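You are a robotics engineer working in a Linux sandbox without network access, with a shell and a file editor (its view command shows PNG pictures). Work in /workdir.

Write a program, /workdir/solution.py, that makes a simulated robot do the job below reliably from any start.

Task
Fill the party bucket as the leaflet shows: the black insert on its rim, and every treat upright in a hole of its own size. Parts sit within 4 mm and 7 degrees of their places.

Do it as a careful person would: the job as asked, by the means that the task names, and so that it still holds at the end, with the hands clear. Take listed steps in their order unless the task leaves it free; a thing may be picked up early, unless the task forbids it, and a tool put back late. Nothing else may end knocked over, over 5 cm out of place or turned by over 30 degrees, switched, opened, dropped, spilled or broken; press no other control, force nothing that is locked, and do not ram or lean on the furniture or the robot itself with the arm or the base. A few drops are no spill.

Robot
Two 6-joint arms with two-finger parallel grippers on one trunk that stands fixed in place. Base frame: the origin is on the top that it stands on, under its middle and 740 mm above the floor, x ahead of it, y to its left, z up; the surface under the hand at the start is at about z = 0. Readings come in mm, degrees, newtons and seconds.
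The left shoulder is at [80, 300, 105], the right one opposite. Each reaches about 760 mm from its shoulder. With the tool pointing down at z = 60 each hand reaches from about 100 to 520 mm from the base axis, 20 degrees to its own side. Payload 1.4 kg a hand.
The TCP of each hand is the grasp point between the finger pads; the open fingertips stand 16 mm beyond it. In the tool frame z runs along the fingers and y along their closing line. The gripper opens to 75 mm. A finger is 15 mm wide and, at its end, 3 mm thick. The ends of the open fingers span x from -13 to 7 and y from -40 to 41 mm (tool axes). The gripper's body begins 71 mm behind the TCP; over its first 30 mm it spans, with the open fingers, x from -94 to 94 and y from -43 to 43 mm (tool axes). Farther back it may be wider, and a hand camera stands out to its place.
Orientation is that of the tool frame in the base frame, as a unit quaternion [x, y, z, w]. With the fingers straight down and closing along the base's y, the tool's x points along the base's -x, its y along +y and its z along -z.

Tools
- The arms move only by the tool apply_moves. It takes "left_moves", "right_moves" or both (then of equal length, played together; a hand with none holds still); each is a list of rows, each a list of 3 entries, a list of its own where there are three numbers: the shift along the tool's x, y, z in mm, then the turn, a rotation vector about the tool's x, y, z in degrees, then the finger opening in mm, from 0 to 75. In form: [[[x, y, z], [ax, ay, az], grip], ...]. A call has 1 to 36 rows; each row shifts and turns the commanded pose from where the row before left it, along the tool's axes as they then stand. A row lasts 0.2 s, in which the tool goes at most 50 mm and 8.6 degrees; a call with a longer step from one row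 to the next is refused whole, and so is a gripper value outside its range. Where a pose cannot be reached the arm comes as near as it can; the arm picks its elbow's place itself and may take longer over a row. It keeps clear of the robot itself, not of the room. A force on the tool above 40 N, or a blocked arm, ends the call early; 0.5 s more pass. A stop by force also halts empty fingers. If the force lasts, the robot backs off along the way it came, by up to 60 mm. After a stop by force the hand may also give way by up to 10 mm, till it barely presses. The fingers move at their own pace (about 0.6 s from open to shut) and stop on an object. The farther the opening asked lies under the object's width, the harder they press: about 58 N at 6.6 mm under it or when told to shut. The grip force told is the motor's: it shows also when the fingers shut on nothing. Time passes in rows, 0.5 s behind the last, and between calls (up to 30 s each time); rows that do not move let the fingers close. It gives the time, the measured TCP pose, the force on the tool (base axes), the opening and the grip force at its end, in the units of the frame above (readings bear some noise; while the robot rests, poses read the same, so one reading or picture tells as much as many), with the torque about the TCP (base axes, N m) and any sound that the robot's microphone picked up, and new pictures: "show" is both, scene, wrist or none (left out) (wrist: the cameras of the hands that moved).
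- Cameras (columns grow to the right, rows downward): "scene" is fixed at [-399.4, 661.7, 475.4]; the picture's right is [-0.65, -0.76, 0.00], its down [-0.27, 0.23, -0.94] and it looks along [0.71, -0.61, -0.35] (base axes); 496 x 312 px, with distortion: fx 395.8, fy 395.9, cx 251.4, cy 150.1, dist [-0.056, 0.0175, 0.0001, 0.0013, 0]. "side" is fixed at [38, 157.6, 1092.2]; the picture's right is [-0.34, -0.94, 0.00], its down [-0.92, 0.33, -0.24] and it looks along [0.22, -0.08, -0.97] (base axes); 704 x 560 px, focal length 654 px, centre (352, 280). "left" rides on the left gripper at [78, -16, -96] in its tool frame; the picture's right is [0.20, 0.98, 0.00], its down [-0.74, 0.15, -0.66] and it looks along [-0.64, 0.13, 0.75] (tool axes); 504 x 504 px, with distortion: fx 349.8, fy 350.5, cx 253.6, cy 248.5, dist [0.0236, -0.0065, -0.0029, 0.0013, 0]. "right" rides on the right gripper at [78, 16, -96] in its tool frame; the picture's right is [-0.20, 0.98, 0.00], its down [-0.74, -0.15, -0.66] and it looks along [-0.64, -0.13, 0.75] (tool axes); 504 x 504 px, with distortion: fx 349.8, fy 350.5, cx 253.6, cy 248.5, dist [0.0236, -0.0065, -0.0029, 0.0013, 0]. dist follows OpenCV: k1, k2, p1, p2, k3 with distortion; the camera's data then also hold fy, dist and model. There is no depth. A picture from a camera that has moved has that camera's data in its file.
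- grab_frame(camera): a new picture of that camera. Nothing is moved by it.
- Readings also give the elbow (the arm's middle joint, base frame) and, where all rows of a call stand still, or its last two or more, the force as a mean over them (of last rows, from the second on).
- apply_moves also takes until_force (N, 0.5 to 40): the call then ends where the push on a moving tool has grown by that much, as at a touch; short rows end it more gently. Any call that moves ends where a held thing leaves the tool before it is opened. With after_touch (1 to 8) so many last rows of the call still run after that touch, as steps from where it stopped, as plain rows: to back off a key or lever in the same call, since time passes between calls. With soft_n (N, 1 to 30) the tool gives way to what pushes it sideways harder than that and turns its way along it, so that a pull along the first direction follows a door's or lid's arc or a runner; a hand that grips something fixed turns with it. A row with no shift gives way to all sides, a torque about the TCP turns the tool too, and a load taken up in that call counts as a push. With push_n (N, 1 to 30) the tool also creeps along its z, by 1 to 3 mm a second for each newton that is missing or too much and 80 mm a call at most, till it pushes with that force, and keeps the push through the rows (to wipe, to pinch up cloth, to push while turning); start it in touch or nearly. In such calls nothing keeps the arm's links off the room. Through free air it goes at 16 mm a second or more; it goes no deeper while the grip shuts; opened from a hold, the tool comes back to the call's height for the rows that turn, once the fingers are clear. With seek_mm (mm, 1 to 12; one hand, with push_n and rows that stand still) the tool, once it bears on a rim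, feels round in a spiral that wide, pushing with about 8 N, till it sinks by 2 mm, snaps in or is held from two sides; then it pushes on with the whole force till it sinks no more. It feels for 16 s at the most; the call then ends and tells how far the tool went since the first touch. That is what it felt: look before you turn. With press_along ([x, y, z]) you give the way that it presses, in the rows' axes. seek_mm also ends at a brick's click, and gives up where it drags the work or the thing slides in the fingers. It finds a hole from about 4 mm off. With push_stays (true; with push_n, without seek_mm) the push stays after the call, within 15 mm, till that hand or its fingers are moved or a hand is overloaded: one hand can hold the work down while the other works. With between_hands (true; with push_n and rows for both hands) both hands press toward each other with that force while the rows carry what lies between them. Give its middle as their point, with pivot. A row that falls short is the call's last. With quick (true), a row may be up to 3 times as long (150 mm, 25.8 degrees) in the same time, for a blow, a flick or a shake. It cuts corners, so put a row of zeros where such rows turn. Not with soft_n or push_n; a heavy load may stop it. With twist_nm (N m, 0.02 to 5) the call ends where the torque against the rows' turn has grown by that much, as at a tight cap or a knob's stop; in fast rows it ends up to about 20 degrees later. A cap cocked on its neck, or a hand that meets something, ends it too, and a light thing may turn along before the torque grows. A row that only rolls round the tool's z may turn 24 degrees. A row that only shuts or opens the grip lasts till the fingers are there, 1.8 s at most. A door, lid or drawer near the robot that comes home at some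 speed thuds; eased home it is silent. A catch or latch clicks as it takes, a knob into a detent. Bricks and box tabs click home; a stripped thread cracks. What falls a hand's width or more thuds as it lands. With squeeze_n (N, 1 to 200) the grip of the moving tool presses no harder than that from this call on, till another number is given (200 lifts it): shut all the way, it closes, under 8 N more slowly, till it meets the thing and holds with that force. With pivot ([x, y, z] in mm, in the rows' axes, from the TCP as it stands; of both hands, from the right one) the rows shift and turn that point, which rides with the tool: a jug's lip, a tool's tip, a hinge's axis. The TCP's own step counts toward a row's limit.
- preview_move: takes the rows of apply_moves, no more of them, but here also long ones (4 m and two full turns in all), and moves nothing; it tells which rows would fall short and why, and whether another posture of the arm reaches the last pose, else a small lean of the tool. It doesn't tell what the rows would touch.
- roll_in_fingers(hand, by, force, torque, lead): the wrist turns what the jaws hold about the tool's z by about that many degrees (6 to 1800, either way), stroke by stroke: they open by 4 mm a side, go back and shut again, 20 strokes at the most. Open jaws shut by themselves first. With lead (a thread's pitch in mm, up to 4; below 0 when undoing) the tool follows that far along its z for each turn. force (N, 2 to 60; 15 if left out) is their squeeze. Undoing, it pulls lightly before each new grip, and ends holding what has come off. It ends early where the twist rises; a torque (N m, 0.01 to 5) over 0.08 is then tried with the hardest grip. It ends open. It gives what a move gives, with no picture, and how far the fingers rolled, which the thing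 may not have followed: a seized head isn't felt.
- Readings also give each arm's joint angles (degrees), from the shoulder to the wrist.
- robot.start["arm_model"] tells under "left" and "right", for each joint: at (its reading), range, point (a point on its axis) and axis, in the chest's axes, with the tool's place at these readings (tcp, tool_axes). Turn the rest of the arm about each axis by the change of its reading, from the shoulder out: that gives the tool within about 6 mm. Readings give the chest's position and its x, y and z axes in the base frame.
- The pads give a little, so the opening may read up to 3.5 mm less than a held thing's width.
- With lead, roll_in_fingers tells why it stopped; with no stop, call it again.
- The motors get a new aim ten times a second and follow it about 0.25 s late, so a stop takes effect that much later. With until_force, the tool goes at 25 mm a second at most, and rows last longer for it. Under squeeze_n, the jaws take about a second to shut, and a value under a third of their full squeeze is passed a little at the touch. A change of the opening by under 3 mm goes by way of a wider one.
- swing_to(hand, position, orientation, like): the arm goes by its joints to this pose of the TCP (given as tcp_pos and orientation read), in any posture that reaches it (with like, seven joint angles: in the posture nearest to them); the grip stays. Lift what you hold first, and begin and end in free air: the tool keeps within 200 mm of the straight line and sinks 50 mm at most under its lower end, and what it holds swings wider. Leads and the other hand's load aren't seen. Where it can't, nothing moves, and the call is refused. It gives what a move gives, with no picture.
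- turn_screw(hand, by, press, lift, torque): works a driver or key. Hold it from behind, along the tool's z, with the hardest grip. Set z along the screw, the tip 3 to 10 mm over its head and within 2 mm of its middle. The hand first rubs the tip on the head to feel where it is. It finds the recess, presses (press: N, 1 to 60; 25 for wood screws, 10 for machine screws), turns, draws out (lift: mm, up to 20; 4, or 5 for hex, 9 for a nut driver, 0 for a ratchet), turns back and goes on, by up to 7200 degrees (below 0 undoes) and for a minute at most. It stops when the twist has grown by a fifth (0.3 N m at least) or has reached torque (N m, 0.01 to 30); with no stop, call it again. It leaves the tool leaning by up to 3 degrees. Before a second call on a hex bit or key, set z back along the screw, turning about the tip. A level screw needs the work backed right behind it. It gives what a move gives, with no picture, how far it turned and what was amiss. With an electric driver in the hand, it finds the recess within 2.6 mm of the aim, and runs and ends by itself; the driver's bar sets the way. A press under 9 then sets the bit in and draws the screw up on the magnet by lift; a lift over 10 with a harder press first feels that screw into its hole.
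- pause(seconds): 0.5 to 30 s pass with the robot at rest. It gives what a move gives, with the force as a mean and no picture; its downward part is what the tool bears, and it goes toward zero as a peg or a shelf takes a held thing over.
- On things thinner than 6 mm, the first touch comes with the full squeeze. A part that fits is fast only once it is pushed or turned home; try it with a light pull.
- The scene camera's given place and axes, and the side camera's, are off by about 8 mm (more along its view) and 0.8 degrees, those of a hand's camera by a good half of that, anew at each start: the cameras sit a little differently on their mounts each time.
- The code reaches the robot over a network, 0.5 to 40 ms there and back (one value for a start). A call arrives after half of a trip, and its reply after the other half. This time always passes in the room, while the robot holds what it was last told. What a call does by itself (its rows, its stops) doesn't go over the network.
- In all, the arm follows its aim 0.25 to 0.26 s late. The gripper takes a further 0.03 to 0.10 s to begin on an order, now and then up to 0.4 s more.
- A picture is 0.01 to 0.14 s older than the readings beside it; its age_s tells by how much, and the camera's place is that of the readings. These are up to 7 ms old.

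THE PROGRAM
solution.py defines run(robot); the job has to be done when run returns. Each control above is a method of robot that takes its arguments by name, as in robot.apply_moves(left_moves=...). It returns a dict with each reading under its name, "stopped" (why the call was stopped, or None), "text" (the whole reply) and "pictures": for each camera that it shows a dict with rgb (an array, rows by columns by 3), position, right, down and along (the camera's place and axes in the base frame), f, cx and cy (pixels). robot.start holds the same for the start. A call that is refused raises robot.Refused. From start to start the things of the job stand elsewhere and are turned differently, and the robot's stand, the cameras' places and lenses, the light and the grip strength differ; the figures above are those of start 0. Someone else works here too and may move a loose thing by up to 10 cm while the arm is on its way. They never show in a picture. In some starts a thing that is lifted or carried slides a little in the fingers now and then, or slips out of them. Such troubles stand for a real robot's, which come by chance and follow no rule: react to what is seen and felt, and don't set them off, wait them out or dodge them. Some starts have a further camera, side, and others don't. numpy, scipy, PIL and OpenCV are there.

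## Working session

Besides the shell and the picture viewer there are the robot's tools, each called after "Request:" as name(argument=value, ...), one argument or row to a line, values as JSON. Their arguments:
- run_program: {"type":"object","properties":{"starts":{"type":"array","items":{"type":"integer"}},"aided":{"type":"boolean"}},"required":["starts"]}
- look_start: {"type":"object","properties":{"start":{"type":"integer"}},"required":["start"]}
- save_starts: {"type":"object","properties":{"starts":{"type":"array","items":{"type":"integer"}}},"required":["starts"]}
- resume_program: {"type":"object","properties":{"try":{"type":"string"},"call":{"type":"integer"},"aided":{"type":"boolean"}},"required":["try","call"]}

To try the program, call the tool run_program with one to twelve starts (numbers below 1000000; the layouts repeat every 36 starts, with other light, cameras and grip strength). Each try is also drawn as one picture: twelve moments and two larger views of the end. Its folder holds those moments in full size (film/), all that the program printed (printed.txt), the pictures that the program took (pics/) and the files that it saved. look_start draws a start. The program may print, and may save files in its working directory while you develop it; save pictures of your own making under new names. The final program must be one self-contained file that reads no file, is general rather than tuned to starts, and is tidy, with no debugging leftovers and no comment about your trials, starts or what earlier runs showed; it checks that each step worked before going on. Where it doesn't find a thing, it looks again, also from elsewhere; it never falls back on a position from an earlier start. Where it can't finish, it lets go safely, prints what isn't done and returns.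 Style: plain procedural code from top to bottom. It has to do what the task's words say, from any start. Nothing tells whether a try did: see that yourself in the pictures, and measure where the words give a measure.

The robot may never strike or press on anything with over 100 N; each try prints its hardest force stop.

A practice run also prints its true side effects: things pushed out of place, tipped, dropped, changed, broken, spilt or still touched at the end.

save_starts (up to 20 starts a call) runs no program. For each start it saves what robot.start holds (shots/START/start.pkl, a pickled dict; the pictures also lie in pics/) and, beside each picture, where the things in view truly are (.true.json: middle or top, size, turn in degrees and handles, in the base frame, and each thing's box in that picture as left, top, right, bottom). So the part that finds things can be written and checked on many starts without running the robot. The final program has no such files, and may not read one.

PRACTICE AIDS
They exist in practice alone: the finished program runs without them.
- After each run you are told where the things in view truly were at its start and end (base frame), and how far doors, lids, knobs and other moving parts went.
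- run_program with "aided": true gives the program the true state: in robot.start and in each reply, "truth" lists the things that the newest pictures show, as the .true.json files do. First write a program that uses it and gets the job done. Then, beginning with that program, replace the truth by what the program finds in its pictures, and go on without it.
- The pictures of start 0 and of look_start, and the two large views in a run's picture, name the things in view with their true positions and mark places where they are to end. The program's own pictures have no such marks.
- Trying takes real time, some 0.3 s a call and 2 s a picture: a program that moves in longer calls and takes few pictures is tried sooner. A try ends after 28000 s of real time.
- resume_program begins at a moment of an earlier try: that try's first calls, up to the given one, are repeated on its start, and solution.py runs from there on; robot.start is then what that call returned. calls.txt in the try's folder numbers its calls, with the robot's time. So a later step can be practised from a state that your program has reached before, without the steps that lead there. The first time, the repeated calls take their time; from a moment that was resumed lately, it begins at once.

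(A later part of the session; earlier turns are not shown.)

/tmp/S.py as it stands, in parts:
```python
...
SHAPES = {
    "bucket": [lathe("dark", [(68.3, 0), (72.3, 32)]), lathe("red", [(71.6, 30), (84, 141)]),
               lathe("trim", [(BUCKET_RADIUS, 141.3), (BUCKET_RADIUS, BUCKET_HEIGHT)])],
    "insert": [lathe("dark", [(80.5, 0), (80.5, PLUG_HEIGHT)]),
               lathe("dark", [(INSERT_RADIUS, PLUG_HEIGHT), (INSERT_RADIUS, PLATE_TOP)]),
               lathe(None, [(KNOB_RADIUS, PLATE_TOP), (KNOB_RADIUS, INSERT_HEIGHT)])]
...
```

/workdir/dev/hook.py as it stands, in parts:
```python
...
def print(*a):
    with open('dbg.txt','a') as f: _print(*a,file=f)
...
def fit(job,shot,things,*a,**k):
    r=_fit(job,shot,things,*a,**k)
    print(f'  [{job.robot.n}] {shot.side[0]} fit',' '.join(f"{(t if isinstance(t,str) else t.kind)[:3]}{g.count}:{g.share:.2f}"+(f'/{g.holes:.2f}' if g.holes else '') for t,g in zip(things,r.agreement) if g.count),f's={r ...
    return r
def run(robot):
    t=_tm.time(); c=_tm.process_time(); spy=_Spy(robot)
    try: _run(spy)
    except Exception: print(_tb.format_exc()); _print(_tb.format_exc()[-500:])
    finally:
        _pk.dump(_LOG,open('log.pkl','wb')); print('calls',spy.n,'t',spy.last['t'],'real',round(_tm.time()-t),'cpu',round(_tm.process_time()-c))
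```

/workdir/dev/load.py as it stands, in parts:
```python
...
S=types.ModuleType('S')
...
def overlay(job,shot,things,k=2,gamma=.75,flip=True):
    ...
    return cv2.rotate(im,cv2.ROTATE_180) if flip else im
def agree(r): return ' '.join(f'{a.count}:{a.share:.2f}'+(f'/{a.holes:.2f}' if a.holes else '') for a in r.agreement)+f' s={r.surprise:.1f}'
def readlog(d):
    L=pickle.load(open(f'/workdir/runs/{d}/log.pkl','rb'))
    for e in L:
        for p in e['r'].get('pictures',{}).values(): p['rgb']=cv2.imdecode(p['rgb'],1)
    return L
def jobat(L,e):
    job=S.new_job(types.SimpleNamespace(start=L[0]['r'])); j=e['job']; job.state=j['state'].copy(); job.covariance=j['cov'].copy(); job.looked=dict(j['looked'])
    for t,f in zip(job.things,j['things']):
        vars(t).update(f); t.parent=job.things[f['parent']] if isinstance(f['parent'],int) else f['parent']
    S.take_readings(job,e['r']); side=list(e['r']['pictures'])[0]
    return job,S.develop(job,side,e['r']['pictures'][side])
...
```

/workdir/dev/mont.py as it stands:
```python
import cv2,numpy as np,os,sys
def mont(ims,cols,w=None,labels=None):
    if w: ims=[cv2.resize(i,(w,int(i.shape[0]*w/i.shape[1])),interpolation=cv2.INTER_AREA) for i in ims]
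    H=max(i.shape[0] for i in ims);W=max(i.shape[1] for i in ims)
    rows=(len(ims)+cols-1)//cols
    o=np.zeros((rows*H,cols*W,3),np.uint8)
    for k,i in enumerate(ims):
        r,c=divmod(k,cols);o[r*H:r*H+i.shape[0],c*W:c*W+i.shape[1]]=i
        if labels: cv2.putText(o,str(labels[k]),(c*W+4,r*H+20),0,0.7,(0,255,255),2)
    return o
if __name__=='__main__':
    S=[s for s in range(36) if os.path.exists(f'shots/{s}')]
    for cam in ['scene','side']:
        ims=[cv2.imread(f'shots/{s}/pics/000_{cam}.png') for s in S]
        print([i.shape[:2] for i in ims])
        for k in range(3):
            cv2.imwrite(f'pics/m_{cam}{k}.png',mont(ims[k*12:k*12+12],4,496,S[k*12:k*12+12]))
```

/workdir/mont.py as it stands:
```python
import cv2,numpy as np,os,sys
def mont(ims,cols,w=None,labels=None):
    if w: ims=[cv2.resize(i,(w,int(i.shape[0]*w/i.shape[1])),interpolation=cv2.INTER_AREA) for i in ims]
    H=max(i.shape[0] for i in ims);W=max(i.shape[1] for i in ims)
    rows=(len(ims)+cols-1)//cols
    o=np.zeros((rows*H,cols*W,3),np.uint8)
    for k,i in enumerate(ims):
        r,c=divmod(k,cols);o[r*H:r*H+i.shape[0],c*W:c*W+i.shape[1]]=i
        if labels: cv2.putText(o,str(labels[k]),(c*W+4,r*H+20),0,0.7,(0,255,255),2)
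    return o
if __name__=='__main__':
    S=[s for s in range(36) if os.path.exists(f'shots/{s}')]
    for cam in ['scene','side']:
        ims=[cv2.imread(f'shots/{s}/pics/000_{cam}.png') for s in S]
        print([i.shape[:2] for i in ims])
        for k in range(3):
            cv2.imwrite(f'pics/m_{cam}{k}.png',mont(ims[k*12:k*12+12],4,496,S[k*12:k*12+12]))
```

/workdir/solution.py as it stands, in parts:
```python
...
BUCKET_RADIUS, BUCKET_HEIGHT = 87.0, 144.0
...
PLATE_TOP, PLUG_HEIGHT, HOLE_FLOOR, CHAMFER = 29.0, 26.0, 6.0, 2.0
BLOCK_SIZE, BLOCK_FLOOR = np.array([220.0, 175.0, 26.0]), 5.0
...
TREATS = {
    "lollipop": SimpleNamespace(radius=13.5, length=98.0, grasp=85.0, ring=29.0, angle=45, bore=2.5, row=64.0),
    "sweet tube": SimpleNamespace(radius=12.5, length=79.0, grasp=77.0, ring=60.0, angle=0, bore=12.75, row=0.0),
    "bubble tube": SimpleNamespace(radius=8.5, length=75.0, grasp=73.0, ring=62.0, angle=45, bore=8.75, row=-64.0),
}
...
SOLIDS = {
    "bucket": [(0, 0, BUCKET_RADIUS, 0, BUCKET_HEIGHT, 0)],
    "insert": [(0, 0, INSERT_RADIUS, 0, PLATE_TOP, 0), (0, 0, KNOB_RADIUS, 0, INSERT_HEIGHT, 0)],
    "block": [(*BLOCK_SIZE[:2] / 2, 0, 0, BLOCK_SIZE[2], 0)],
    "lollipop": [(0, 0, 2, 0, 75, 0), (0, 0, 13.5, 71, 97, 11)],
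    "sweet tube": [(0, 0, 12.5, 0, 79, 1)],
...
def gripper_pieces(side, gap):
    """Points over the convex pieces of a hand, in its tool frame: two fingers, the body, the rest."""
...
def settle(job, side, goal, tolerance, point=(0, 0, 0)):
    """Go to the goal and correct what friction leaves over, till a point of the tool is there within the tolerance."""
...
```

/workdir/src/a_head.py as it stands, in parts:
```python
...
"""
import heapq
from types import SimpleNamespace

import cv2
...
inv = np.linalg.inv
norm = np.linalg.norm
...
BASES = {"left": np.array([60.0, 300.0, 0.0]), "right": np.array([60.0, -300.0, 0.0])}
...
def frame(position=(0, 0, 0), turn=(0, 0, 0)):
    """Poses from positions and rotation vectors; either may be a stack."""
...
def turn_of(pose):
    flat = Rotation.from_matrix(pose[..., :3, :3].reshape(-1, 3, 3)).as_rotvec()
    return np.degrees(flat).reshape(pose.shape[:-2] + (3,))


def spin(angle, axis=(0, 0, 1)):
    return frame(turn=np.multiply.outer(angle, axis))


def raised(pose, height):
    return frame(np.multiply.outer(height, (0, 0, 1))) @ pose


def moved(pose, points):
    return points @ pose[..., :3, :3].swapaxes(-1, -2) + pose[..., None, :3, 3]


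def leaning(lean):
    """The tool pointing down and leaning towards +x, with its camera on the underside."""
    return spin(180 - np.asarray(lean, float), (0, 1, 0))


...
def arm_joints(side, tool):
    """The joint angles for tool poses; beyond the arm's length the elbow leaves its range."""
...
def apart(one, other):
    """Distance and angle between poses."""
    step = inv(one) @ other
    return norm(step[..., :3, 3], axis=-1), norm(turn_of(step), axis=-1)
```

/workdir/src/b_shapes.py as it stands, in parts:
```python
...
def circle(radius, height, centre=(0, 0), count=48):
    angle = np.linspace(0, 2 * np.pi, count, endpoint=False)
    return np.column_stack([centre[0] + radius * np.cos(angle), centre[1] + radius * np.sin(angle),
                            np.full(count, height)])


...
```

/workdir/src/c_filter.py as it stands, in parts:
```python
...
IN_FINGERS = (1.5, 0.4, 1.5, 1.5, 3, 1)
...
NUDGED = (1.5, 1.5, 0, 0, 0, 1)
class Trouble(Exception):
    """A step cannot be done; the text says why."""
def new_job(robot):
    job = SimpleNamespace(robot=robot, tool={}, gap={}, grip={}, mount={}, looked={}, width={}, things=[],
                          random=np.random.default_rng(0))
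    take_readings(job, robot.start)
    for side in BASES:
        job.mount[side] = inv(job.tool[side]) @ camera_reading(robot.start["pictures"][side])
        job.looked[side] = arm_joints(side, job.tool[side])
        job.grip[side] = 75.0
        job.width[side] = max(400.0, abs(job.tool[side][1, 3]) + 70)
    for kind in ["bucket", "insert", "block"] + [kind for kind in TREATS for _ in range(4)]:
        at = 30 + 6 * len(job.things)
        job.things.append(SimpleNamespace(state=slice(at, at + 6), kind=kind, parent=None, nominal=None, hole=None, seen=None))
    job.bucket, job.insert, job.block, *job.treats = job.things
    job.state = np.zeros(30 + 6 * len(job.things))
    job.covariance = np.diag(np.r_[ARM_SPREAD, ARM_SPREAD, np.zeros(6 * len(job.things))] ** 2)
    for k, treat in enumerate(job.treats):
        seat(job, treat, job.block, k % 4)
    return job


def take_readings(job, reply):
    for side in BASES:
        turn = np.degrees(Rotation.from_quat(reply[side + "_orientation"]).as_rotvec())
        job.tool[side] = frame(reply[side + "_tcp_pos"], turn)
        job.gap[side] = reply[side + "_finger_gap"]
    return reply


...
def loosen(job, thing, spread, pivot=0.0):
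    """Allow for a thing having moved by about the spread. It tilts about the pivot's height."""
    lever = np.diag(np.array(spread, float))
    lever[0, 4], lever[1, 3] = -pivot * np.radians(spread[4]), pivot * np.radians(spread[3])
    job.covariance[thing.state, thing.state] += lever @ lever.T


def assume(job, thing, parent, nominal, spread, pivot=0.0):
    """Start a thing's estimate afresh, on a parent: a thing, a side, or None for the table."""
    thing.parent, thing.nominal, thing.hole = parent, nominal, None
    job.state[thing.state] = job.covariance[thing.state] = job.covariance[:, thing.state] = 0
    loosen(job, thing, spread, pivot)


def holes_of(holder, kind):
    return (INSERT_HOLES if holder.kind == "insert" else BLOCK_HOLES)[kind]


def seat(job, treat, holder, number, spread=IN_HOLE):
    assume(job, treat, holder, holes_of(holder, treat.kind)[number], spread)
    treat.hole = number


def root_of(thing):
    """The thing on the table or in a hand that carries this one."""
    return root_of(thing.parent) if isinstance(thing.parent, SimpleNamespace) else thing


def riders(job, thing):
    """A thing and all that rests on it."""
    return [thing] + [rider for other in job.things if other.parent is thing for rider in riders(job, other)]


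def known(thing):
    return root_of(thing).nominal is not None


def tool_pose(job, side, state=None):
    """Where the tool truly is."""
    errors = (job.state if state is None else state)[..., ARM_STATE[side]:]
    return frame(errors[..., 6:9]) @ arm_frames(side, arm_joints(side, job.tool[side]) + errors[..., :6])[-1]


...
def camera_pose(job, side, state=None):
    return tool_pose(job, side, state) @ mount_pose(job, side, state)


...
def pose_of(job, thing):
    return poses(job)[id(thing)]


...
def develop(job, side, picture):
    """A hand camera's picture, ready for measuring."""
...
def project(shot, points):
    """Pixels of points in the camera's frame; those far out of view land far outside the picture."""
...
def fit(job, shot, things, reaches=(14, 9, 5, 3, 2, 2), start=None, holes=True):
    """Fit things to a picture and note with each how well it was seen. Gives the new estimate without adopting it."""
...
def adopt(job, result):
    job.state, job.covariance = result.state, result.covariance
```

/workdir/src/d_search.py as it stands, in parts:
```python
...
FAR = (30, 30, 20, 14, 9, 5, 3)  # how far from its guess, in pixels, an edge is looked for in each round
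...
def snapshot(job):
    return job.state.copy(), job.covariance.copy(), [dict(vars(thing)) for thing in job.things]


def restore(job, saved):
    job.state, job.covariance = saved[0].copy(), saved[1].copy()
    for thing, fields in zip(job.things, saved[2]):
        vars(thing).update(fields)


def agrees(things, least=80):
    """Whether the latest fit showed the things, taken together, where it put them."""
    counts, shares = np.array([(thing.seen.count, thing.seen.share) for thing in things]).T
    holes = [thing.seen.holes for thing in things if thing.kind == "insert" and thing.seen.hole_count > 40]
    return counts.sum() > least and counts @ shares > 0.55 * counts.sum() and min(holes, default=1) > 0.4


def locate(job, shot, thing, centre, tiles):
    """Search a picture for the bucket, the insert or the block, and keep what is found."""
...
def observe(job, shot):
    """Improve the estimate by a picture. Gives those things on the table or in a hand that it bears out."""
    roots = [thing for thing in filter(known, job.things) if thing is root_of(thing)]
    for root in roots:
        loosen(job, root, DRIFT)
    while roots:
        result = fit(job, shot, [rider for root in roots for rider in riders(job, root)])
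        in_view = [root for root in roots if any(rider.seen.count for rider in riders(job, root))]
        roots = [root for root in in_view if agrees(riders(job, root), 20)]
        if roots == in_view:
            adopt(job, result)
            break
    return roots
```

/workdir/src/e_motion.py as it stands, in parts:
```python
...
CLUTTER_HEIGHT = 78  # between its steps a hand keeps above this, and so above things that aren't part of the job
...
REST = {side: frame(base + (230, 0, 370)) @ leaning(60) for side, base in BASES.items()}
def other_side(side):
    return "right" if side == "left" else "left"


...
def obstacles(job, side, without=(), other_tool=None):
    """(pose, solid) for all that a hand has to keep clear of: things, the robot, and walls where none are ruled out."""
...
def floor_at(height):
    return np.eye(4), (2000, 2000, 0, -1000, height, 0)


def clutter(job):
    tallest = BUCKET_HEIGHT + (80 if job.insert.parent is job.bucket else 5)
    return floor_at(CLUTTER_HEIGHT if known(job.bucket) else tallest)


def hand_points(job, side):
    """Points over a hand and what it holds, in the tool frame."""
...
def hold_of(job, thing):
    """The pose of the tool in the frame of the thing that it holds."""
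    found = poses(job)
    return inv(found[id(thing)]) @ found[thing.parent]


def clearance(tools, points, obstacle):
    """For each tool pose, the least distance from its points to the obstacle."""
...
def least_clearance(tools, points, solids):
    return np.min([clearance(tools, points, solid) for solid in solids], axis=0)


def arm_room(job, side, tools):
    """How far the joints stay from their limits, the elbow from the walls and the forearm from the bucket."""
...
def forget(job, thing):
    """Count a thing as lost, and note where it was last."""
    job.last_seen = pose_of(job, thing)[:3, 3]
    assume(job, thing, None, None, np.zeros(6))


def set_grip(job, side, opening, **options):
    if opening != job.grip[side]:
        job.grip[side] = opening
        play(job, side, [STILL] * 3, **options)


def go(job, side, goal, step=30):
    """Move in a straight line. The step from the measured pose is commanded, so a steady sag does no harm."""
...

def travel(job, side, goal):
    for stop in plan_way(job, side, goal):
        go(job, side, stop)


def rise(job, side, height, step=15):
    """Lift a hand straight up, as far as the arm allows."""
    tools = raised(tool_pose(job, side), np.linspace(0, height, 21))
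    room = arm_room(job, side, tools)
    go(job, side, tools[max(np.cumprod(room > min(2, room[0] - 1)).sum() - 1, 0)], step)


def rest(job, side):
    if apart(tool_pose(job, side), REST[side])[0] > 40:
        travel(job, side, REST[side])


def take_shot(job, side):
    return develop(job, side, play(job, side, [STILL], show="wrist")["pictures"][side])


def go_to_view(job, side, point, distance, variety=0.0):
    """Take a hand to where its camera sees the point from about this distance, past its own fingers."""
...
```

```bash
cd /workdir; python3 - <<'EOF'
s=open('src/d_search.py').read()
s=s.replace('''"""Improve the estimate by a picture. Gives those things on the table or in a hand that it bears out."""''','''"""Improve the estimate by a picture, leaving out what doesn't agree with it."""''').replace('''            break
    return roots
''','''            return
''')
open('src/d_search.py','w').write(s)
s=open('src/e_motion.py').read()
s=s.replace('''def travel(job, side, goal):''','''def settle(job, side, goal, point, tolerance):
    """Go to the goal and correct what friction leaves over, till a point of the tool is there within the tolerance."""
    for _ in range(6):
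        go(job, side, goal, 8)
        miss = (tool_pose(job, side) - goal)[:3] @ np.r_[point, 1]
        if norm(miss * (1, 1, 0.4)) < tolerance:
            return


def travel(job, side, goal):''')
open('src/e_motion.py','w').write(s)
EOF
cat > src/f_look.py <<'EOF'
# ---------------------------------------------------------------- looking

# Spots on the table to look at, each with its hand, till everything is found.
SURVEY = [(side, x, y * np.sign(base[1])) for x, y in [(290, 130), (290, 370), (290, -100), (190, 150), (220, 450), (390, 250)]
          for side, base in BASES.items()]


def middle_of(job, thing):
    return moved(pose_of(job, thing), np.array([[0, 0, SOLIDS[thing.kind][0][4] * 0.7]]))[0]


def refit_held(job, shot, thing):
    """Find how a thing has slid in the fingers."""
    side, pivot = thing.parent, frame((0, 0, GRIP_HEIGHT[thing.kind]))
    nominal, saved, results = inv(hold_of(job, thing)), snapshot(job), []
    for angle in (0, -8, 8, -16, 16, -25, 25, -35, 35):
        assume(job, thing, side, nominal @ pivot @ spin(angle, (0, 1, 0)) @ inv(pivot), SLID, GRIP_HEIGHT[thing.kind])
        adopt(job, fit(job, shot, [thing], FAR + (2, 2)))
        if agrees([thing], 30):
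            results.append((thing.seen.share, snapshot(job)))
        restore(job, saved)
    if not results:
        raise Trouble(f"the {thing.kind} isn't seen in the fingers")
    restore(job, max(results, key=lambda result: result[0])[1])


def look(job, side, thing):
    """Take a picture and make sure by it of where a thing is, and of what the hands hold."""
    shot, root = take_shot(job, side), root_of(thing)
    observe(job, shot)
    for held in filter(None, (held_by(job, hand) for hand in BASES)):
        if held.seen.count > 30 and not agrees([held], 30):
            refit_held(job, shot, held)
    if root.parent is None and not agrees(riders(job, root)):
        before = pose_of(job, root)
        if not locate(job, shot, root, before[:3, 3], 3):
            forget(job, root)
            raise Trouble(f"the {root.kind} isn't where it was")
        if apart(before, pose_of(job, root))[0] > 12:
            raise Trouble(f"the {root.kind} has been moved")


def search(job):
    """Look round until the bucket, the insert and the block are found."""
    spots = SURVEY * 2
    if job.last_seen is not None:
        x, y, _ = job.last_seen
        spots = [(side, x, y) for side in sorted(BASES, key=lambda side: abs(BASES[side][1] - y))] * 2 + spots
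    for count, (side, x, y) in enumerate(spots):
        if held_by(job, side) is not None:
            continue
        if held_by(job, other_side(side)) is None:
            rest(job, other_side(side))
        if not go_to_view(job, side, np.array([x, y, 50.0]), 350, count / 6):
            continue
        shot = take_shot(job, side)
        observe(job, shot)
        for thing in (job.block, job.bucket, job.insert):
            if not known(thing) and thing is root_of(thing):
                locate(job, shot, thing, (x, y), 5)
        if all(map(known, (job.block, job.bucket, job.insert))):
            return
    raise Trouble("not all of the bucket, the insert and the block were found")


EOF
cat > src/g_plan.py <<'EOF'
# ---------------------------------------------------------------- choosing hands, holds and holes

LEANS, AZIMUTHS = np.arange(15, 51, 5.0), np.arange(0, 360, 7.5)
SPARE_OPENING = 7  # the fingers open by this much more than a thing's width
HOVER, DROP = 38, 5  # a thing is approached from this far above its place, and let go this far above it
INSERT_SEAT = BUCKET_HEIGHT - PLUG_HEIGHT


def holds_for(kind):
    """Poses of the tool in the frame of a thing, one for each lean."""
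    return frame((0, 0, GRIP_HEIGHT[kind])) @ leaning(LEANS) @ frame(-GRIP_POINT)


def stances(job, side, kind, place, holds, fixed, movable=()):
    """The tool poses round a place, by hold and azimuth, and their costs: among the fixed solids, then by each movable one."""
    tools = place @ spin(AZIMUTHS) @ holds[:, None]
    room = np.minimum(arm_room(job, side, tools), arm_room(job, side, raised(tools, HOVER + 5)))
    fine, points = room > 4, np.vstack(gripper_pieces(side, GRIP_WIDTH[kind] + SPARE_OPENING))
    near = [solid for solid in fixed if clearance(place[None], np.zeros((1, 3)), solid)[0] < 300]
    gaps = np.zeros((1 + len(movable),) + fine.shape)
    gaps[:, fine] = [least_clearance(tools[fine], points, near)] + [clearance(tools[fine], points, solid) for solid in movable]
    lean = np.degrees(np.arccos(-tools[..., 2, 2]))
    cost = 0.2 * np.maximum(9 - gaps, 0) + 0.05 * np.maximum(14 - room, 0) + np.abs(lean - 25) / 60
    return tools, np.where(gaps > 1.5, cost + np.abs(arm_joints(side, tools)[..., 4:]).sum(-1) / 500, np.inf)


def fixed_for(job, side, without):
    return obstacles(job, side, without, REST[other_side(side)]) + [floor_at(0)]


def plan_insert_pick(job):
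    """The hand and the tool pose for taking the insert by its knob."""
    options, holds = [], holds_for("insert")
    for side in BASES:
        fixed = fixed_for(job, side, [job.insert])
        tools, picks = stances(job, side, "insert", pose_of(job, job.insert), holds, fixed)
        puts = stances(job, side, "insert", raised(pose_of(job, job.bucket), INSERT_SEAT + 8), holds, fixed)[1]
        costs = picks[0] + puts[0].min(1, keepdims=True)
        options.append((costs.min(), side, tools.reshape(-1, 4, 4)[costs.argmin()]))
    cost, side, tool = min(options, key=lambda option: option[0])
    if cost == np.inf:
        raise Trouble("no hand reaches both the insert and the bucket")
    return side, tool


def plan_insert_put(job, side):
    """The azimuth for setting down the insert, with its holes about square to the robot."""
    place = raised(pose_of(job, job.bucket), INSERT_SEAT + 8)
    costs = stances(job, side, "insert", place, hold_of(job, job.insert)[None], fixed_for(job, side, []))[1][0, 0]
    if costs.min() == np.inf:
        raise Trouble("the hand doesn't reach the bucket")
    return AZIMUTHS[costs.argmin()]


def plan_treats(job, kind):
    """The first step of the cheapest series of transfers that brings all treats of a kind into the insert.

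    Gives (side, treat, tool pose) to take a treat, or (holder, hole, azimuth) to put down the one in hand.
    """
    treats = [treat for treat in job.treats if treat.kind == kind and known(treat)]
    places = [(holder, number) for holder in (job.insert, job.block) for number in range(4)]
    feet = [pose_of(job, holder) @ holes_of(holder, kind)[number] for holder, number in places]
    filled = {places.index((treat.parent, treat.hole)): treat for treat in treats if treat.hole is not None}
    columns, picks, puts = [(foot, SOLIDS[kind][0]) for foot in feet], {}, {}
    for side in BASES:
        fixed = fixed_for(job, side, treats)
        for k, foot in enumerate(feet):
            picks[side, k] = stances(job, side, kind, foot, holds_for(kind), fixed, columns)
            puts[side, k] = stances(job, side, kind, raised(foot, DROP), holds_for(kind), fixed, columns)

    def among(costs, standing):
        return costs[[0] + [k + 1 for k in standing]].max(0)

    start, order = frozenset(filled), itertools.count()
    queue, reached = [(0.0, next(order), start, None)], set()
    for treat in treats:
        if treat.parent in ("left", "right"):
            side, queue = treat.parent, []
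            for k in set(range(8)) - start:
                costs = stances(job, side, kind, raised(feet[k], DROP), hold_of(job, treat)[None], fixed_for(job, side, treats), columns)[1]
                costs = among(costs, start)[0]
                heapq.heappush(queue, (costs.min() + (k > 3), next(order), start | {k}, (*places[k], AZIMUTHS[costs.argmin()])))
    while queue and queue[0][0] < np.inf:
        cost, _, state, first = heapq.heappop(queue)
        if max(state) < 4:
            return first
        if state in reached:
            continue
        reached.add(state)
        for side, source, target in itertools.product(BASES, state, set(range(8)) - state):
            tools, costs = picks[side, source]
            standing = state - {source}
            costs = among(costs, standing) + among(puts[side, target][1], standing).min(1, keepdims=True)
            step = first or (side, filled[source], tools.reshape(-1, 4, 4)[costs.argmin()])
            heapq.heappush(queue, (cost + 2 + costs.min(), next(order), standing | {target}, step))
    raise Trouble(f"no way to bring each {kind} into the insert")


EOF
cat > src/h_task.py <<'EOF'
# ---------------------------------------------------------------- taking and putting

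def stand_off(job, side, hover):
    """A free pose behind and above the hover pose, from which the camera sees the same spot."""
    back = (hover[:3, :3] @ job.mount[side][:3, 3]) * (1, 1, 0)
    shifts = [far * back / norm(back) + (0, 0, up) for up, far in itertools.product((45, 25, 10, 0), (65, 40, 15))]
    tools = frame(shifts) @ hover
    gaps = least_clearance(tools, hand_points(job, side), obstacles(job, side) + [clutter(job)])
    worth = np.where(arm_room(job, side, tools) > 3, np.minimum(gaps, 15) - 0.3 * np.arange(len(tools)), -np.inf)
    return tools[worth.argmax()] if worth.max() > 0 else hover


def grip_place(job, thing):
    return pose_of(job, thing)[:3] @ (0, 0, GRIP_HEIGHT[thing.kind], 1)


def take(job, side, thing, tool):
    """Grip a thing with the tool at about this pose, and lift it."""
    offset, width = frame(-grip_place(job, thing)) @ tool, GRIP_WIDTH[thing.kind]

    def goal(height):
        return raised(frame(grip_place(job, thing)) @ offset, height)

    rest(job, other_side(side))
    set_grip(job, side, width + SPARE_OPENING)
    travel(job, side, stand_off(job, side, goal(HOVER)))
    look(job, side, thing)
    travel(job, side, goal(HOVER))
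    look(job, side, thing)
    if not agrees([thing], 20):
        forget(job, thing)
        raise Trouble(f"a {thing.kind} isn't where it was")
    settle(job, side, goal(22), GRIP_POINT, 1.2)
    go(job, side, goal(10), 6)
    settle(job, side, goal(0), GRIP_POINT, 1.2)
    set_grip(job, side, 0, squeeze_n=200 if thing is job.insert else 30)
    if abs(job.gap[side] - width + 1.5) > 3.5:
        raise Trouble(f"the fingers missed the {thing.kind}")
    loosen(job, root_of(thing), NUDGED)
    take_over(job, side, thing)
    rise(job, side, 26, 6)
    rise(job, side, CLUTTER_HEIGHT + 14 - pose_of(job, thing)[2, 3])


def take_over(job, side, thing):
    """Count a thing as held: in the middle between the fingers, with its y axis along their closing line."""
    pose = inv(tool_pose(job, side)) @ pose_of(job, thing)
    pivot = frame((0, 0, GRIP_HEIGHT[thing.kind]))
    pose = pose @ pivot
    pose[1, 3] = 0
    pose = pose @ spin(np.degrees(np.arctan2(-pose[1, 0], pose[1, 1])))
    assume(job, thing, side, pose @ inv(pivot), IN_FINGERS, GRIP_HEIGHT[thing.kind])


def put_treat(job, side, holder, number, azimuth):
    treat = held_by(job, side)
    hole = holes_of(holder, treat.kind)[number]
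    depth = (PLATE_TOP if holder is job.insert else BLOCK_SIZE[2]) - hole[2, 3]

    def goal(height):
        return pose_of(job, holder) @ raised(hole, height) @ spin(azimuth) @ hold_of(job, treat)

    def foot():
        return inv(hold_of(job, treat))[:3, 3]

    def miss():
        return (inv(pose_of(job, holder) @ hole) @ pose_of(job, treat))[:3, 3]

    rest(job, other_side(side))
    travel(job, side, stand_off(job, side, goal(HOVER)))
    look(job, side, holder)
    travel(job, side, goal(HOVER))
    look(job, side, holder)
    settle(job, side, goal(depth + 6), foot(), 1.5)
    look(job, side, holder)
    settle(job, side, goal(depth + 3), foot(), 0.7)
    print('above', miss())
    go(job, side, goal(depth - 7), 4)
    print('in', miss())
    if miss()[2] > depth - 3:
        raise Trouble(f"the {treat.kind} didn't enter its hole")
    go(job, side, goal(DROP), 4)
    loosen(job, root_of(holder), NUDGED)
    look(job, side, holder)
    print('down', miss())
    if miss()[2] > depth - 8 or norm(miss()[:2]) > 4:
        raise Trouble(f"the {treat.kind} isn't in its hole")
    seat(job, treat, holder, number, LET_GO)
    set_grip(job, side, GRIP_WIDTH[treat.kind] + SPARE_OPENING)
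    rise(job, side, HOVER, 8)
    look(job, side, holder)
    print('seated', job.state[treat.state], treat.seen)
    if not agrees([treat], 20):
        forget(job, treat)
        raise Trouble(f"the {treat.kind} hasn't stayed in its hole")


def put_insert(job, side):
    """Set the insert on the rim. It hides the bucket from its own hand, so the other hand watches."""
    insert, bucket, watcher = job.insert, job.bucket, other_side(side)
    azimuth = plan_insert_put(job, side)

    def goal(height):
        return raised(pose_of(job, bucket), INSERT_SEAT + height) @ spin(azimuth) @ hold_of(job, insert)

    def seating():
        return inv(raised(pose_of(job, bucket), INSERT_SEAT)) @ pose_of(job, insert)

    look(job, side, insert)
    rest(job, watcher)
    travel(job, side, goal(PLUG_HEIGHT + 20))
    if not go_to_view(job, watcher, pose_of(job, bucket)[:3, 3] + (0, 0, 110), 320):
        raise Trouble("no view of the bucket")
    for height, tolerance in ((PLUG_HEIGHT + 9, 1.5), (PLUG_HEIGHT + 4, 0.8)):
        look(job, watcher, bucket)
        settle(job, side, goal(height), inv(hold_of(job, insert))[:3, 3], tolerance)
        print('above', seating()[:3, 3], turn_of(seating()))
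    go(job, side, goal(PLUG_HEIGHT - 8), 4)
    print('in', seating()[:3, 3], turn_of(seating()))
    if seating()[2, 3] > PLUG_HEIGHT - 4:
        raise Trouble("the insert didn't enter the bucket")
    go(job, side, goal(1), 4)
    loosen(job, bucket, NUDGED)
    look(job, watcher, bucket)
    print('down', seating()[:3, 3], turn_of(seating()))
    if seating()[2, 3] > 8 or norm(seating()[:2, 3]) > 5:
        raise Trouble("the insert isn't in the bucket's mouth")
    assume(job, insert, bucket, frame((0, 0, INSERT_SEAT), turn_of(seating()) * (0, 0, 1)), (1.5, 1.5, 2, 1, 1, 1))
    set_grip(job, side, GRIP_WIDTH["insert"] + SPARE_OPENING)
    rise(job, side, HOVER, 8)
    look(job, watcher, bucket)
    look(job, side, bucket)
    print('seated', job.state[insert.state], insert.seen)


# ---------------------------------------------------------------- the job

def next_step(job):
    """Do the next thing that is to be done, if there is one."""
    holding = next((side for side in BASES if held_by(job, side) is not None), None)
    missing = [treat for treat in job.treats if treat.parent is not job.insert]
    if not all(map(known, (job.bucket, job.insert, job.block))):
        search(job)
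    elif job.insert.parent in ("left", "right"):
        put_insert(job, holding)
    elif job.insert.parent is not job.bucket:
        side, tool = plan_insert_pick(job)
        take(job, side, job.insert, tool)
    elif holding:
        put_treat(job, holding, *plan_treats(job, held_by(job, holding).kind))
    elif missing:
        take(job, *plan_treats(job, missing[0].kind))
    else:
        return False
    return True


def run(robot):
    job = new_job(robot)
    for side in BASES:
        shot = develop(job, side, robot.start["pictures"][side])
        adopt(job, fit(job, shot, [SimpleNamespace(kind="fingers")], FAR + (2, 2)))
        above = tool_pose(job, side) @ spin(-18, (0, 1, 0))
        above[2, 3] = 195
        go(job, side, above)
    for _ in range(4):
        try:
            while next_step(job):
                pass
            break
        except Trouble as trouble:
            print(trouble)
            for side in BASES:
                if tool_pose(job, side)[2, 3] < 300:
                    rise(job, side, 40)
    for side in BASES:
        rest(job, side)
EOF
python3 - <<'EOF'
s=open('/workdir/src/h_task.py').read()
s=s.replace('''    pose = pose @ spin(np.degrees(np.arctan2(-pose[1, 0], pose[1, 1])))
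''','''    if thing is not job.insert:
        pose = pose @ spin(np.degrees(np.arctan2(-pose[1, 0], pose[1, 1])))
''').replace('''assume(job, thing, side, pose @ inv(pivot), IN_FINGERS, GRIP''','''assume(job, thing, side, pose @ inv(pivot), IN_FINGERS if thing is not job.insert else (1.5, 1.5, 1.5, 2, 2, 2), GRIP''')
open('/workdir/src/h_task.py','w').write(s)
s=open('/workdir/src/c_filter.py').read()
s=s.replace('''DRIFT = ''','''SLID = (4, 1, 6, 3, 5, 1)
LET_GO = (0.8, 0.8, 3, 2, 2, 0)
DRIFT = ''').replace("width={}, things=[],\n                          random","width={}, things=[],\n                          last_seen=None, random")
open('/workdir/src/c_filter.py','w').write(s)
s=open('/workdir/src/a_head.py').read().replace('import heapq\n','import heapq\nimport itertools\n'); open('/workdir/src/a_head.py','w').write(s)
s=open('/workdir/dev/hook.py').read()
a=s.index("    print(f'  [{job.robot.n}] {shot.side[0]} fit'"); b=s.index('    return r\ndef run')
s=s[:a]+'''    print(f'  [{job.robot.n}] {shot.side[0]} fit',' '.join(f"{t.kind[:3]}{t.seen.count}:{t.seen.share:.2f}"+(f'/{t.seen.holes:.2f}' if t.seen.holes else '') for t in things if t.seen.count and (t.kind not in TREATS or t.parent in('left','right') or t.seen.share<.5)),f's={r.surprise:.1f}')
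'''+s[b:]
s=s.replace("def run(robot):",'''def _traced(name):
    f=globals()[name]
    def g(job,*a):
        print(f'[{job.robot.n}] t={job.robot.last["t"]:.0f} {name}',*[x.kind+str(x.hole if x.hole is not None else '') if isinstance(x,SimpleNamespace) else (x[:3,3],'lean',round(np.degrees(np.arccos(-x[2,2]))),arm_joints(a[0],x).round()) if np.ndim(x)==2 else x for x in a])
        return f(job,*a)
    globals()[name]=g
for _n in ('search','take','put_treat','put_insert'): _traced(_n)
def run(robot):''')
open('/workdir/dev/hook.py','w').write(s)
s=open('/workdir/dev/load.py').read()
s=s.replace("def agree(r): return ' '.join(f'{a.count}:{a.share:.2f}'+(f'/{a.holes:.2f}' if a.holes else '') for a in r.agreement)+f' s={r.surprise:.1f}'","def agree(r,T): return ' '.join(f'{t.kind[:3]}{t.seen.count}:{t.seen.share:.2f}'+(f'/{t.seen.holes:.2f}' if t.seen.holes else '') for t in T if t.seen.count)+f' s={r.surprise:.1f}'")
open('/workdir/dev/load.py','w').write(s)
EOF
cat > build.sh <<'EOF'
cd /workdir; cat src/*.py dev/hook.py > solution.py; python3 -c "import ast;ast.parse(open('solution.py').read())"; mkdir -p old; cp solution.py old/$(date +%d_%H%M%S).py
EOF
sh build.sh; wc -l solution.py
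```

```text
1268 solution.py
```

Request:
run_program(
  starts=[0],
  aided=true,
)

```text
start 0: the program ran to its end; ended at 129 s after 67 calls; force stops 0; side effects: treat insert is still touched; picture: runs/011_start0/film.png
truly, at the start (base frame, mm): party bucket middle [310.0, 128.0, 72.0], turned 179.0 degrees; treat insert middle [261.0, 354.0, 25.0], turned -80.0 degrees; sweet tube middle [325.0, -22.0, 45.0], turned 46.0 degrees; sweet tube middle [313.0, -79.0, 45.0], turned 83.0 degrees; sweet tube middle [302.0, -136.0, 45.0], turned 120.0 degrees; sweet tube middle [290.0, -192.0, 45.0], turned 157.0 degrees; bubble tube middle [262.0, -9.0, 43.0], turned -102.0 degrees; bubble tube middle [251.0, -66.0, 43.0], turned -65.0 degrees; bubble tube middle [239.0, -123.0, 43.0], turned -28.0 degrees; bubble tube middle [227.0, -180.0, 43.0], turned 9.0 degrees; pumpkin lollipop middle [387.0, -36.0, 54.0], turned -166.0 degrees; pumpkin lollipop middle [377.0, -93.0, 54.0], turned -129.0 degrees; pumpkin lollipop middle [366.0, -149.0, 54.0], turned -92.0 degrees; pumpkin lollipop middle [355.0, -205.0, 54.0], turned -55.0 degrees; ball of twine middle [271.0, -342.0, 36.0], turned -78.0 degrees; leaflet middle [581.0, 288.0, 133.0], turned -86.0 degrees
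truly, at the end (base frame, mm): party bucket middle [310.0, 128.0, 72.0], turned 179.0 degrees; treat insert middle [298.0, 300.0, 351.0], turned -102.0 degrees; sweet tube middle [325.0, -22.0, 45.0], turned 46.0 degrees; sweet tube middle [313.0, -79.0, 45.0], turned 83.0 degrees; sweet tube middle [302.0, -136.0, 45.0], turned 120.0 degrees; sweet tube middle [290.0, -192.0, 45.0], turned 157.0 degrees; bubble tube middle [262.0, -9.0, 43.0], turned -102.0 degrees; bubble tube middle [251.0, -66.0, 43.0], turned -65.0 degrees; bubble tube middle [239.0, -123.0, 43.0], turned -28.0 degrees; bubble tube middle [227.0, -180.0, 43.0], turned 9.0 degrees; pumpkin lollipop middle [387.0, -36.0, 54.0], turned -166.0 degrees; pumpkin lollipop middle [377.0, -93.0, 54.0], turned -129.0 degrees; pumpkin lollipop middle [366.0, -149.0, 54.0], turned -92.0 degrees; pumpkin lollipop middle [355.0, -205.0, 54.0], turned -55.0 degrees; ball of twine middle [271.0, -342.0, 36.0], turned -78.0 degrees; leaflet middle [581.0, 288.0, 133.0], turned -86.0 degrees
```

```bash
cd /workdir; cut -c1-200 runs/011_start0/dbg.txt | head -120
```

```text
  [0] l fit fin141:0.89 s=1.6
  [1] r fit fin140:0.99 s=1.7
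[2] t=3 search
  [6] r fit blo154:0.94 s=3.9
  [6] r fit blo154:0.95 s=4.0
  [6] r fit buc84:0.60 s=1.7
  [6] r fit buc85:0.72 s=1.2
  [6] r fit ins100:0.24 s=0.3
  [6] r fit ins236:0.29/0.21 s=0.3
  [6] r fit ins31:0.35 s=1.3
  [6] r fit ins47:0.38/0.46 s=0.5
  [6] r fit ins50:0.08 s=0.2
  [6] r fit ins127:0.10/0.35 s=0.3
  [10] l fit blo147:0.96 s=5.3
  [10] l fit ins101:0.20 s=0.8
  [10] l fit ins187:0.19/0.17 s=0.5
  [10] l fit ins88:0.09 s=0.6
  [10] l fit ins189:0.18/0.14 s=0.7
  [10] l fit ins71:0.10 s=0.4
  [10] l fit ins209:0.16/0.24 s=0.4
  [15] r fit buc132:0.62 blo44:0.84 s=4.7
  [15] r fit ins76:0.26 s=0.5
  [15] r fit ins67:0.24 s=0.2
  [15] r fit ins81:0.14 s=0.7
  [15] r fit ins132:0.13/0.30 s=0.4
  [15] r fit ins63:0.52 s=1.4
  [15] r fit ins195:0.79/0.98 s=0.9
[15] t=34 take left insert (array([261.98, 357.5 ,  46.77]), 'lean', 25, array([ 14., -26., 143.,  38.,   4.,   9.]))
  [20] l fit ins338:1.00/0.97 s=5.5
  [23] l fit ins428:1.00/0.99 s=3.3
[29] t=56 put_insert left
  [30] l fit ins474:0.84/0.98 s=0.3
  [35] r fit buc96:0.60 ins375:0.50/0.87 s=3.4
  [35] r fit buc96:0.62 s=1.9
  [35] r fit ins376:0.51/0.88 s=1.1
  [35] r fit ins375:0.51/0.88 s=2.1
  [35] r fit ins376:0.52/0.88 s=1.8
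  [35] r fit ins378:0.43/0.80 s=3.3
  [35] r fit ins376:0.51/0.88 s=3.3
  [35] r fit ins370:0.21/0.23 s=2.2
  [35] r fit ins372:0.21/0.21 s=2.4
  [35] r fit ins338:0.23/0.24 s=0.7
  [35] r fit ins353:0.27/0.20 s=2.5
the insert isn't seen in the fingers
[37] t=72 put_insert left
  [38] l fit ins474:0.99/0.95 s=1.5
  [44] r fit buc97:0.64 ins378:0.47/0.86 s=3.8
  [44] r fit buc97:0.63 s=1.8
  [44] r fit ins381:0.47/0.86 s=1.9
  [44] r fit ins381:0.47/0.86 s=2.6
  [44] r fit ins381:0.47/0.86 s=2.4
  [44] r fit ins382:0.39/0.83 s=3.5
  [44] r fit ins377:0.36/0.85 s=3.3
  [44] r fit ins372:0.23/0.20 s=2.4
  [44] r fit ins373:0.31/0.22 s=1.8
  [44] r fit ins358:0.12/0.21 s=0.6
  [44] r fit ins365:0.19/0.21 s=2.8
the insert isn't seen in the fingers
[46] t=90 put_insert left
  [47] l fit ins475:0.98/0.94 s=1.6
  [53] r fit buc95:0.66 ins377:0.50/0.84 blo11:1.00 s=3.9
  [53] r fit buc95:0.66 blo11:1.00 s=2.1
  [53] r fit ins376:0.53/0.83 s=1.8
  [53] r fit ins377:0.53/0.83 s=2.5
  [53] r fit ins376:0.53/0.83 s=2.4
  [53] r fit ins376:0.51/0.83 s=3.7
  [53] r fit ins378:0.50/0.84 s=3.5
  [53] r fit ins370:0.25/0.16 s=2.7
  [53] r fit ins367:0.36/0.16 s=0.8
  [53] r fit ins357:0.18/0.17 s=2.1
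  [53] r fit ins363:0.24/0.19 s=2.0
the insert isn't seen in the fingers
[55] t=106 put_insert left
  [56] l fit ins474:0.99/0.95 s=1.4
  [62] r fit buc97:0.67 ins384:0.46/0.88 s=3.7
  [62] r fit buc97:0.65 s=1.7
  [62] r fit ins383:0.46/0.88 s=1.9
  [62] r fit ins383:0.46/0.89 s=2.5
  [62] r fit ins382:0.46/0.89 s=2.4
  [62] r fit ins380:0.46/0.88 s=3.8
  [62] r fit ins381:0.48/0.88 s=3.6
  [62] r fit ins380:0.21/0.19 s=2.1
  [62] r fit ins368:0.27/0.14 s=1.2
  [62] r fit ins325:0.13/0.20 s=0.9
  [62] r fit ins350:0.28/0.20 s=2.1
the insert isn't seen in the fingers
calls 67 t 129.0 real 126 cpu 28
```

```bash
cd /workdir; cat > dev/see.py <<'EOF'
# see.py run n1 n2 ... : overlays (after observe) of the pictures of these calls
from load import *
import os
L=readlog(sys.argv[1]); ims=[]; lab=[]; K=float(os.environ.get('K',1.5))
for n in sys.argv[2:]:
    raw=n.endswith('r'); pre=n.endswith('p'); n=int(n.rstrip('rp')); e=[e for e in L if e['n']==n and 'job' in e][0]; job,sh=jobat(L,e)
    T=[t for t in job.things if S.known(t)]
    if T and not raw and not pre: r=S.fit(job,sh,T); S.adopt(job,r); print(n,agree(r,T))
    ims.append(overlay(job,sh,[] if raw else T,K)); lab.append(n)
cv2.imwrite('/tmp/v.png',mont(ims,min(len(ims),int(2000/504/K+.1)),None,lab))
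EOF
export OMP_NUM_THREADS=1; K=1.9 python3 dev/see.py 011_start0 35 30
```

```text
35 buc96:0.59 ins375:0.50/0.87 s=3.4
30 ins474:0.84/0.98 s=0.3
```

View /tmp/v.png

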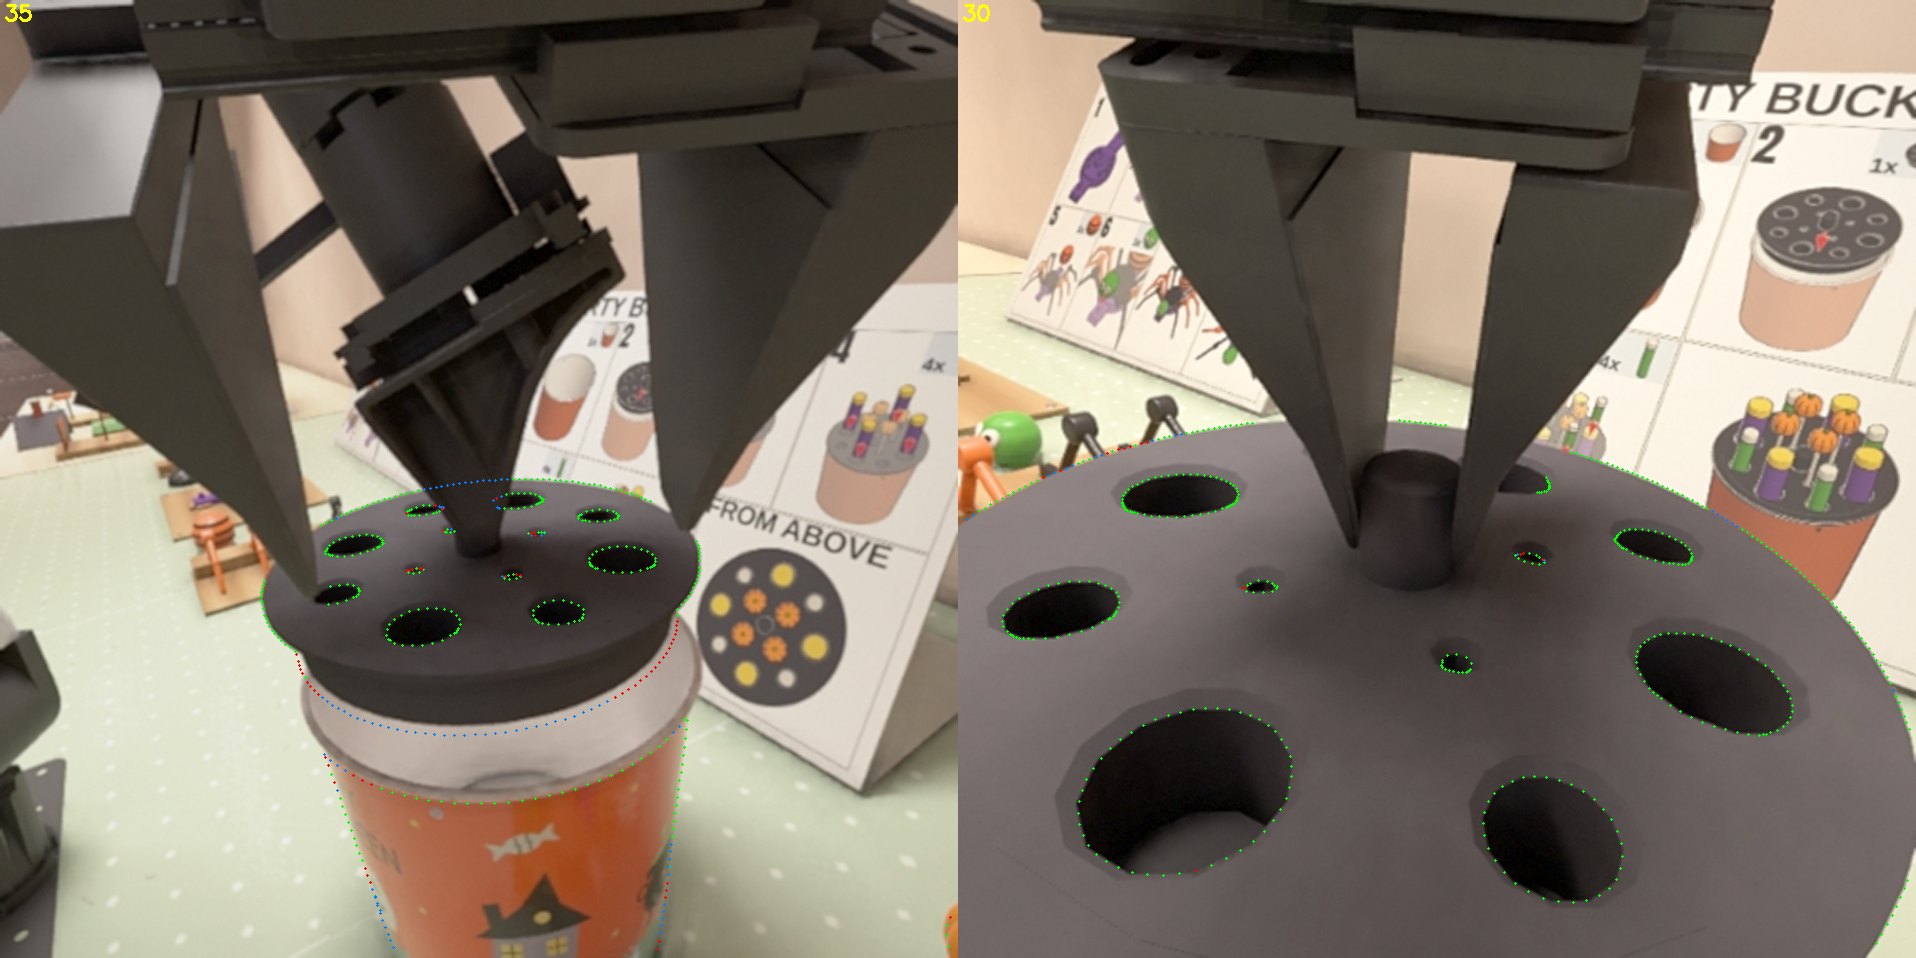

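```bash
cd /workdir; cat > dev/geo3.py <<'EOF'
from load import *
from scipy.optimize import least_squares
L=readlog('011_start0'); ims=[]
def sub(n):
    e=[e for e in L if e['n']==n and 'job' in e][0]; job,sh=jobat(L,e); S.loosen(job,job.insert,(3,3,3,2,2,2))
    keep=S.SHAPES['insert'][0].colour; S.SHAPES['insert'][0].colour=None
    S.adopt(job,S.fit(job,sh,[job.insert])); S.SHAPES['insert'][0].colour=keep
    return job,sh,S.inv(S.camera_pose(job,sh.side))@S.pose_of(job,job.insert)
for n,box,k in ((35,(130,230,390,400),6),(30,(190,215,290,330),8)):
    job,sh,P=sub(n); x0,y0,x1,y1=box
    im=cv2.rotate(cv2.cvtColor(sh.lens['rgb'],cv2.COLOR_RGB2BGR),cv2.ROTATE_180)[y0:y1,x0:x1]; im=cv2.resize(im,None,fx=k,fy=k,interpolation=cv2.INTER_CUBIC); im=(255*(im/255.)**.55).astype(np.uint8)
    C=[(89,29,(0,255,0)),(89,26,(0,255,255)),(80.5,4,(0,0,255)),(77,4,(255,0,255))] if n==35 else [(9,29,(0,255,0)),(9,49,(0,0,255)),(9,53,(255,0,255))]
    for r,z,c in C:
        for p in 503-S.project(sh,S.moved(P,S.circle(r,z,count=90 if r>20 else 24))): cv2.circle(im,(int((p[0]-x0+.5)*k),int((p[1]-y0+.5)*k)),1,c,-1)
    ims.append(im)
cv2.imwrite('/tmp/v.png',np.hstack([np.pad(i,((0,1020-len(i)),(0,0),(0,0))) for i in ims]))
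EOF
python3 dev/geo3.py
```

```text
(no output)
```

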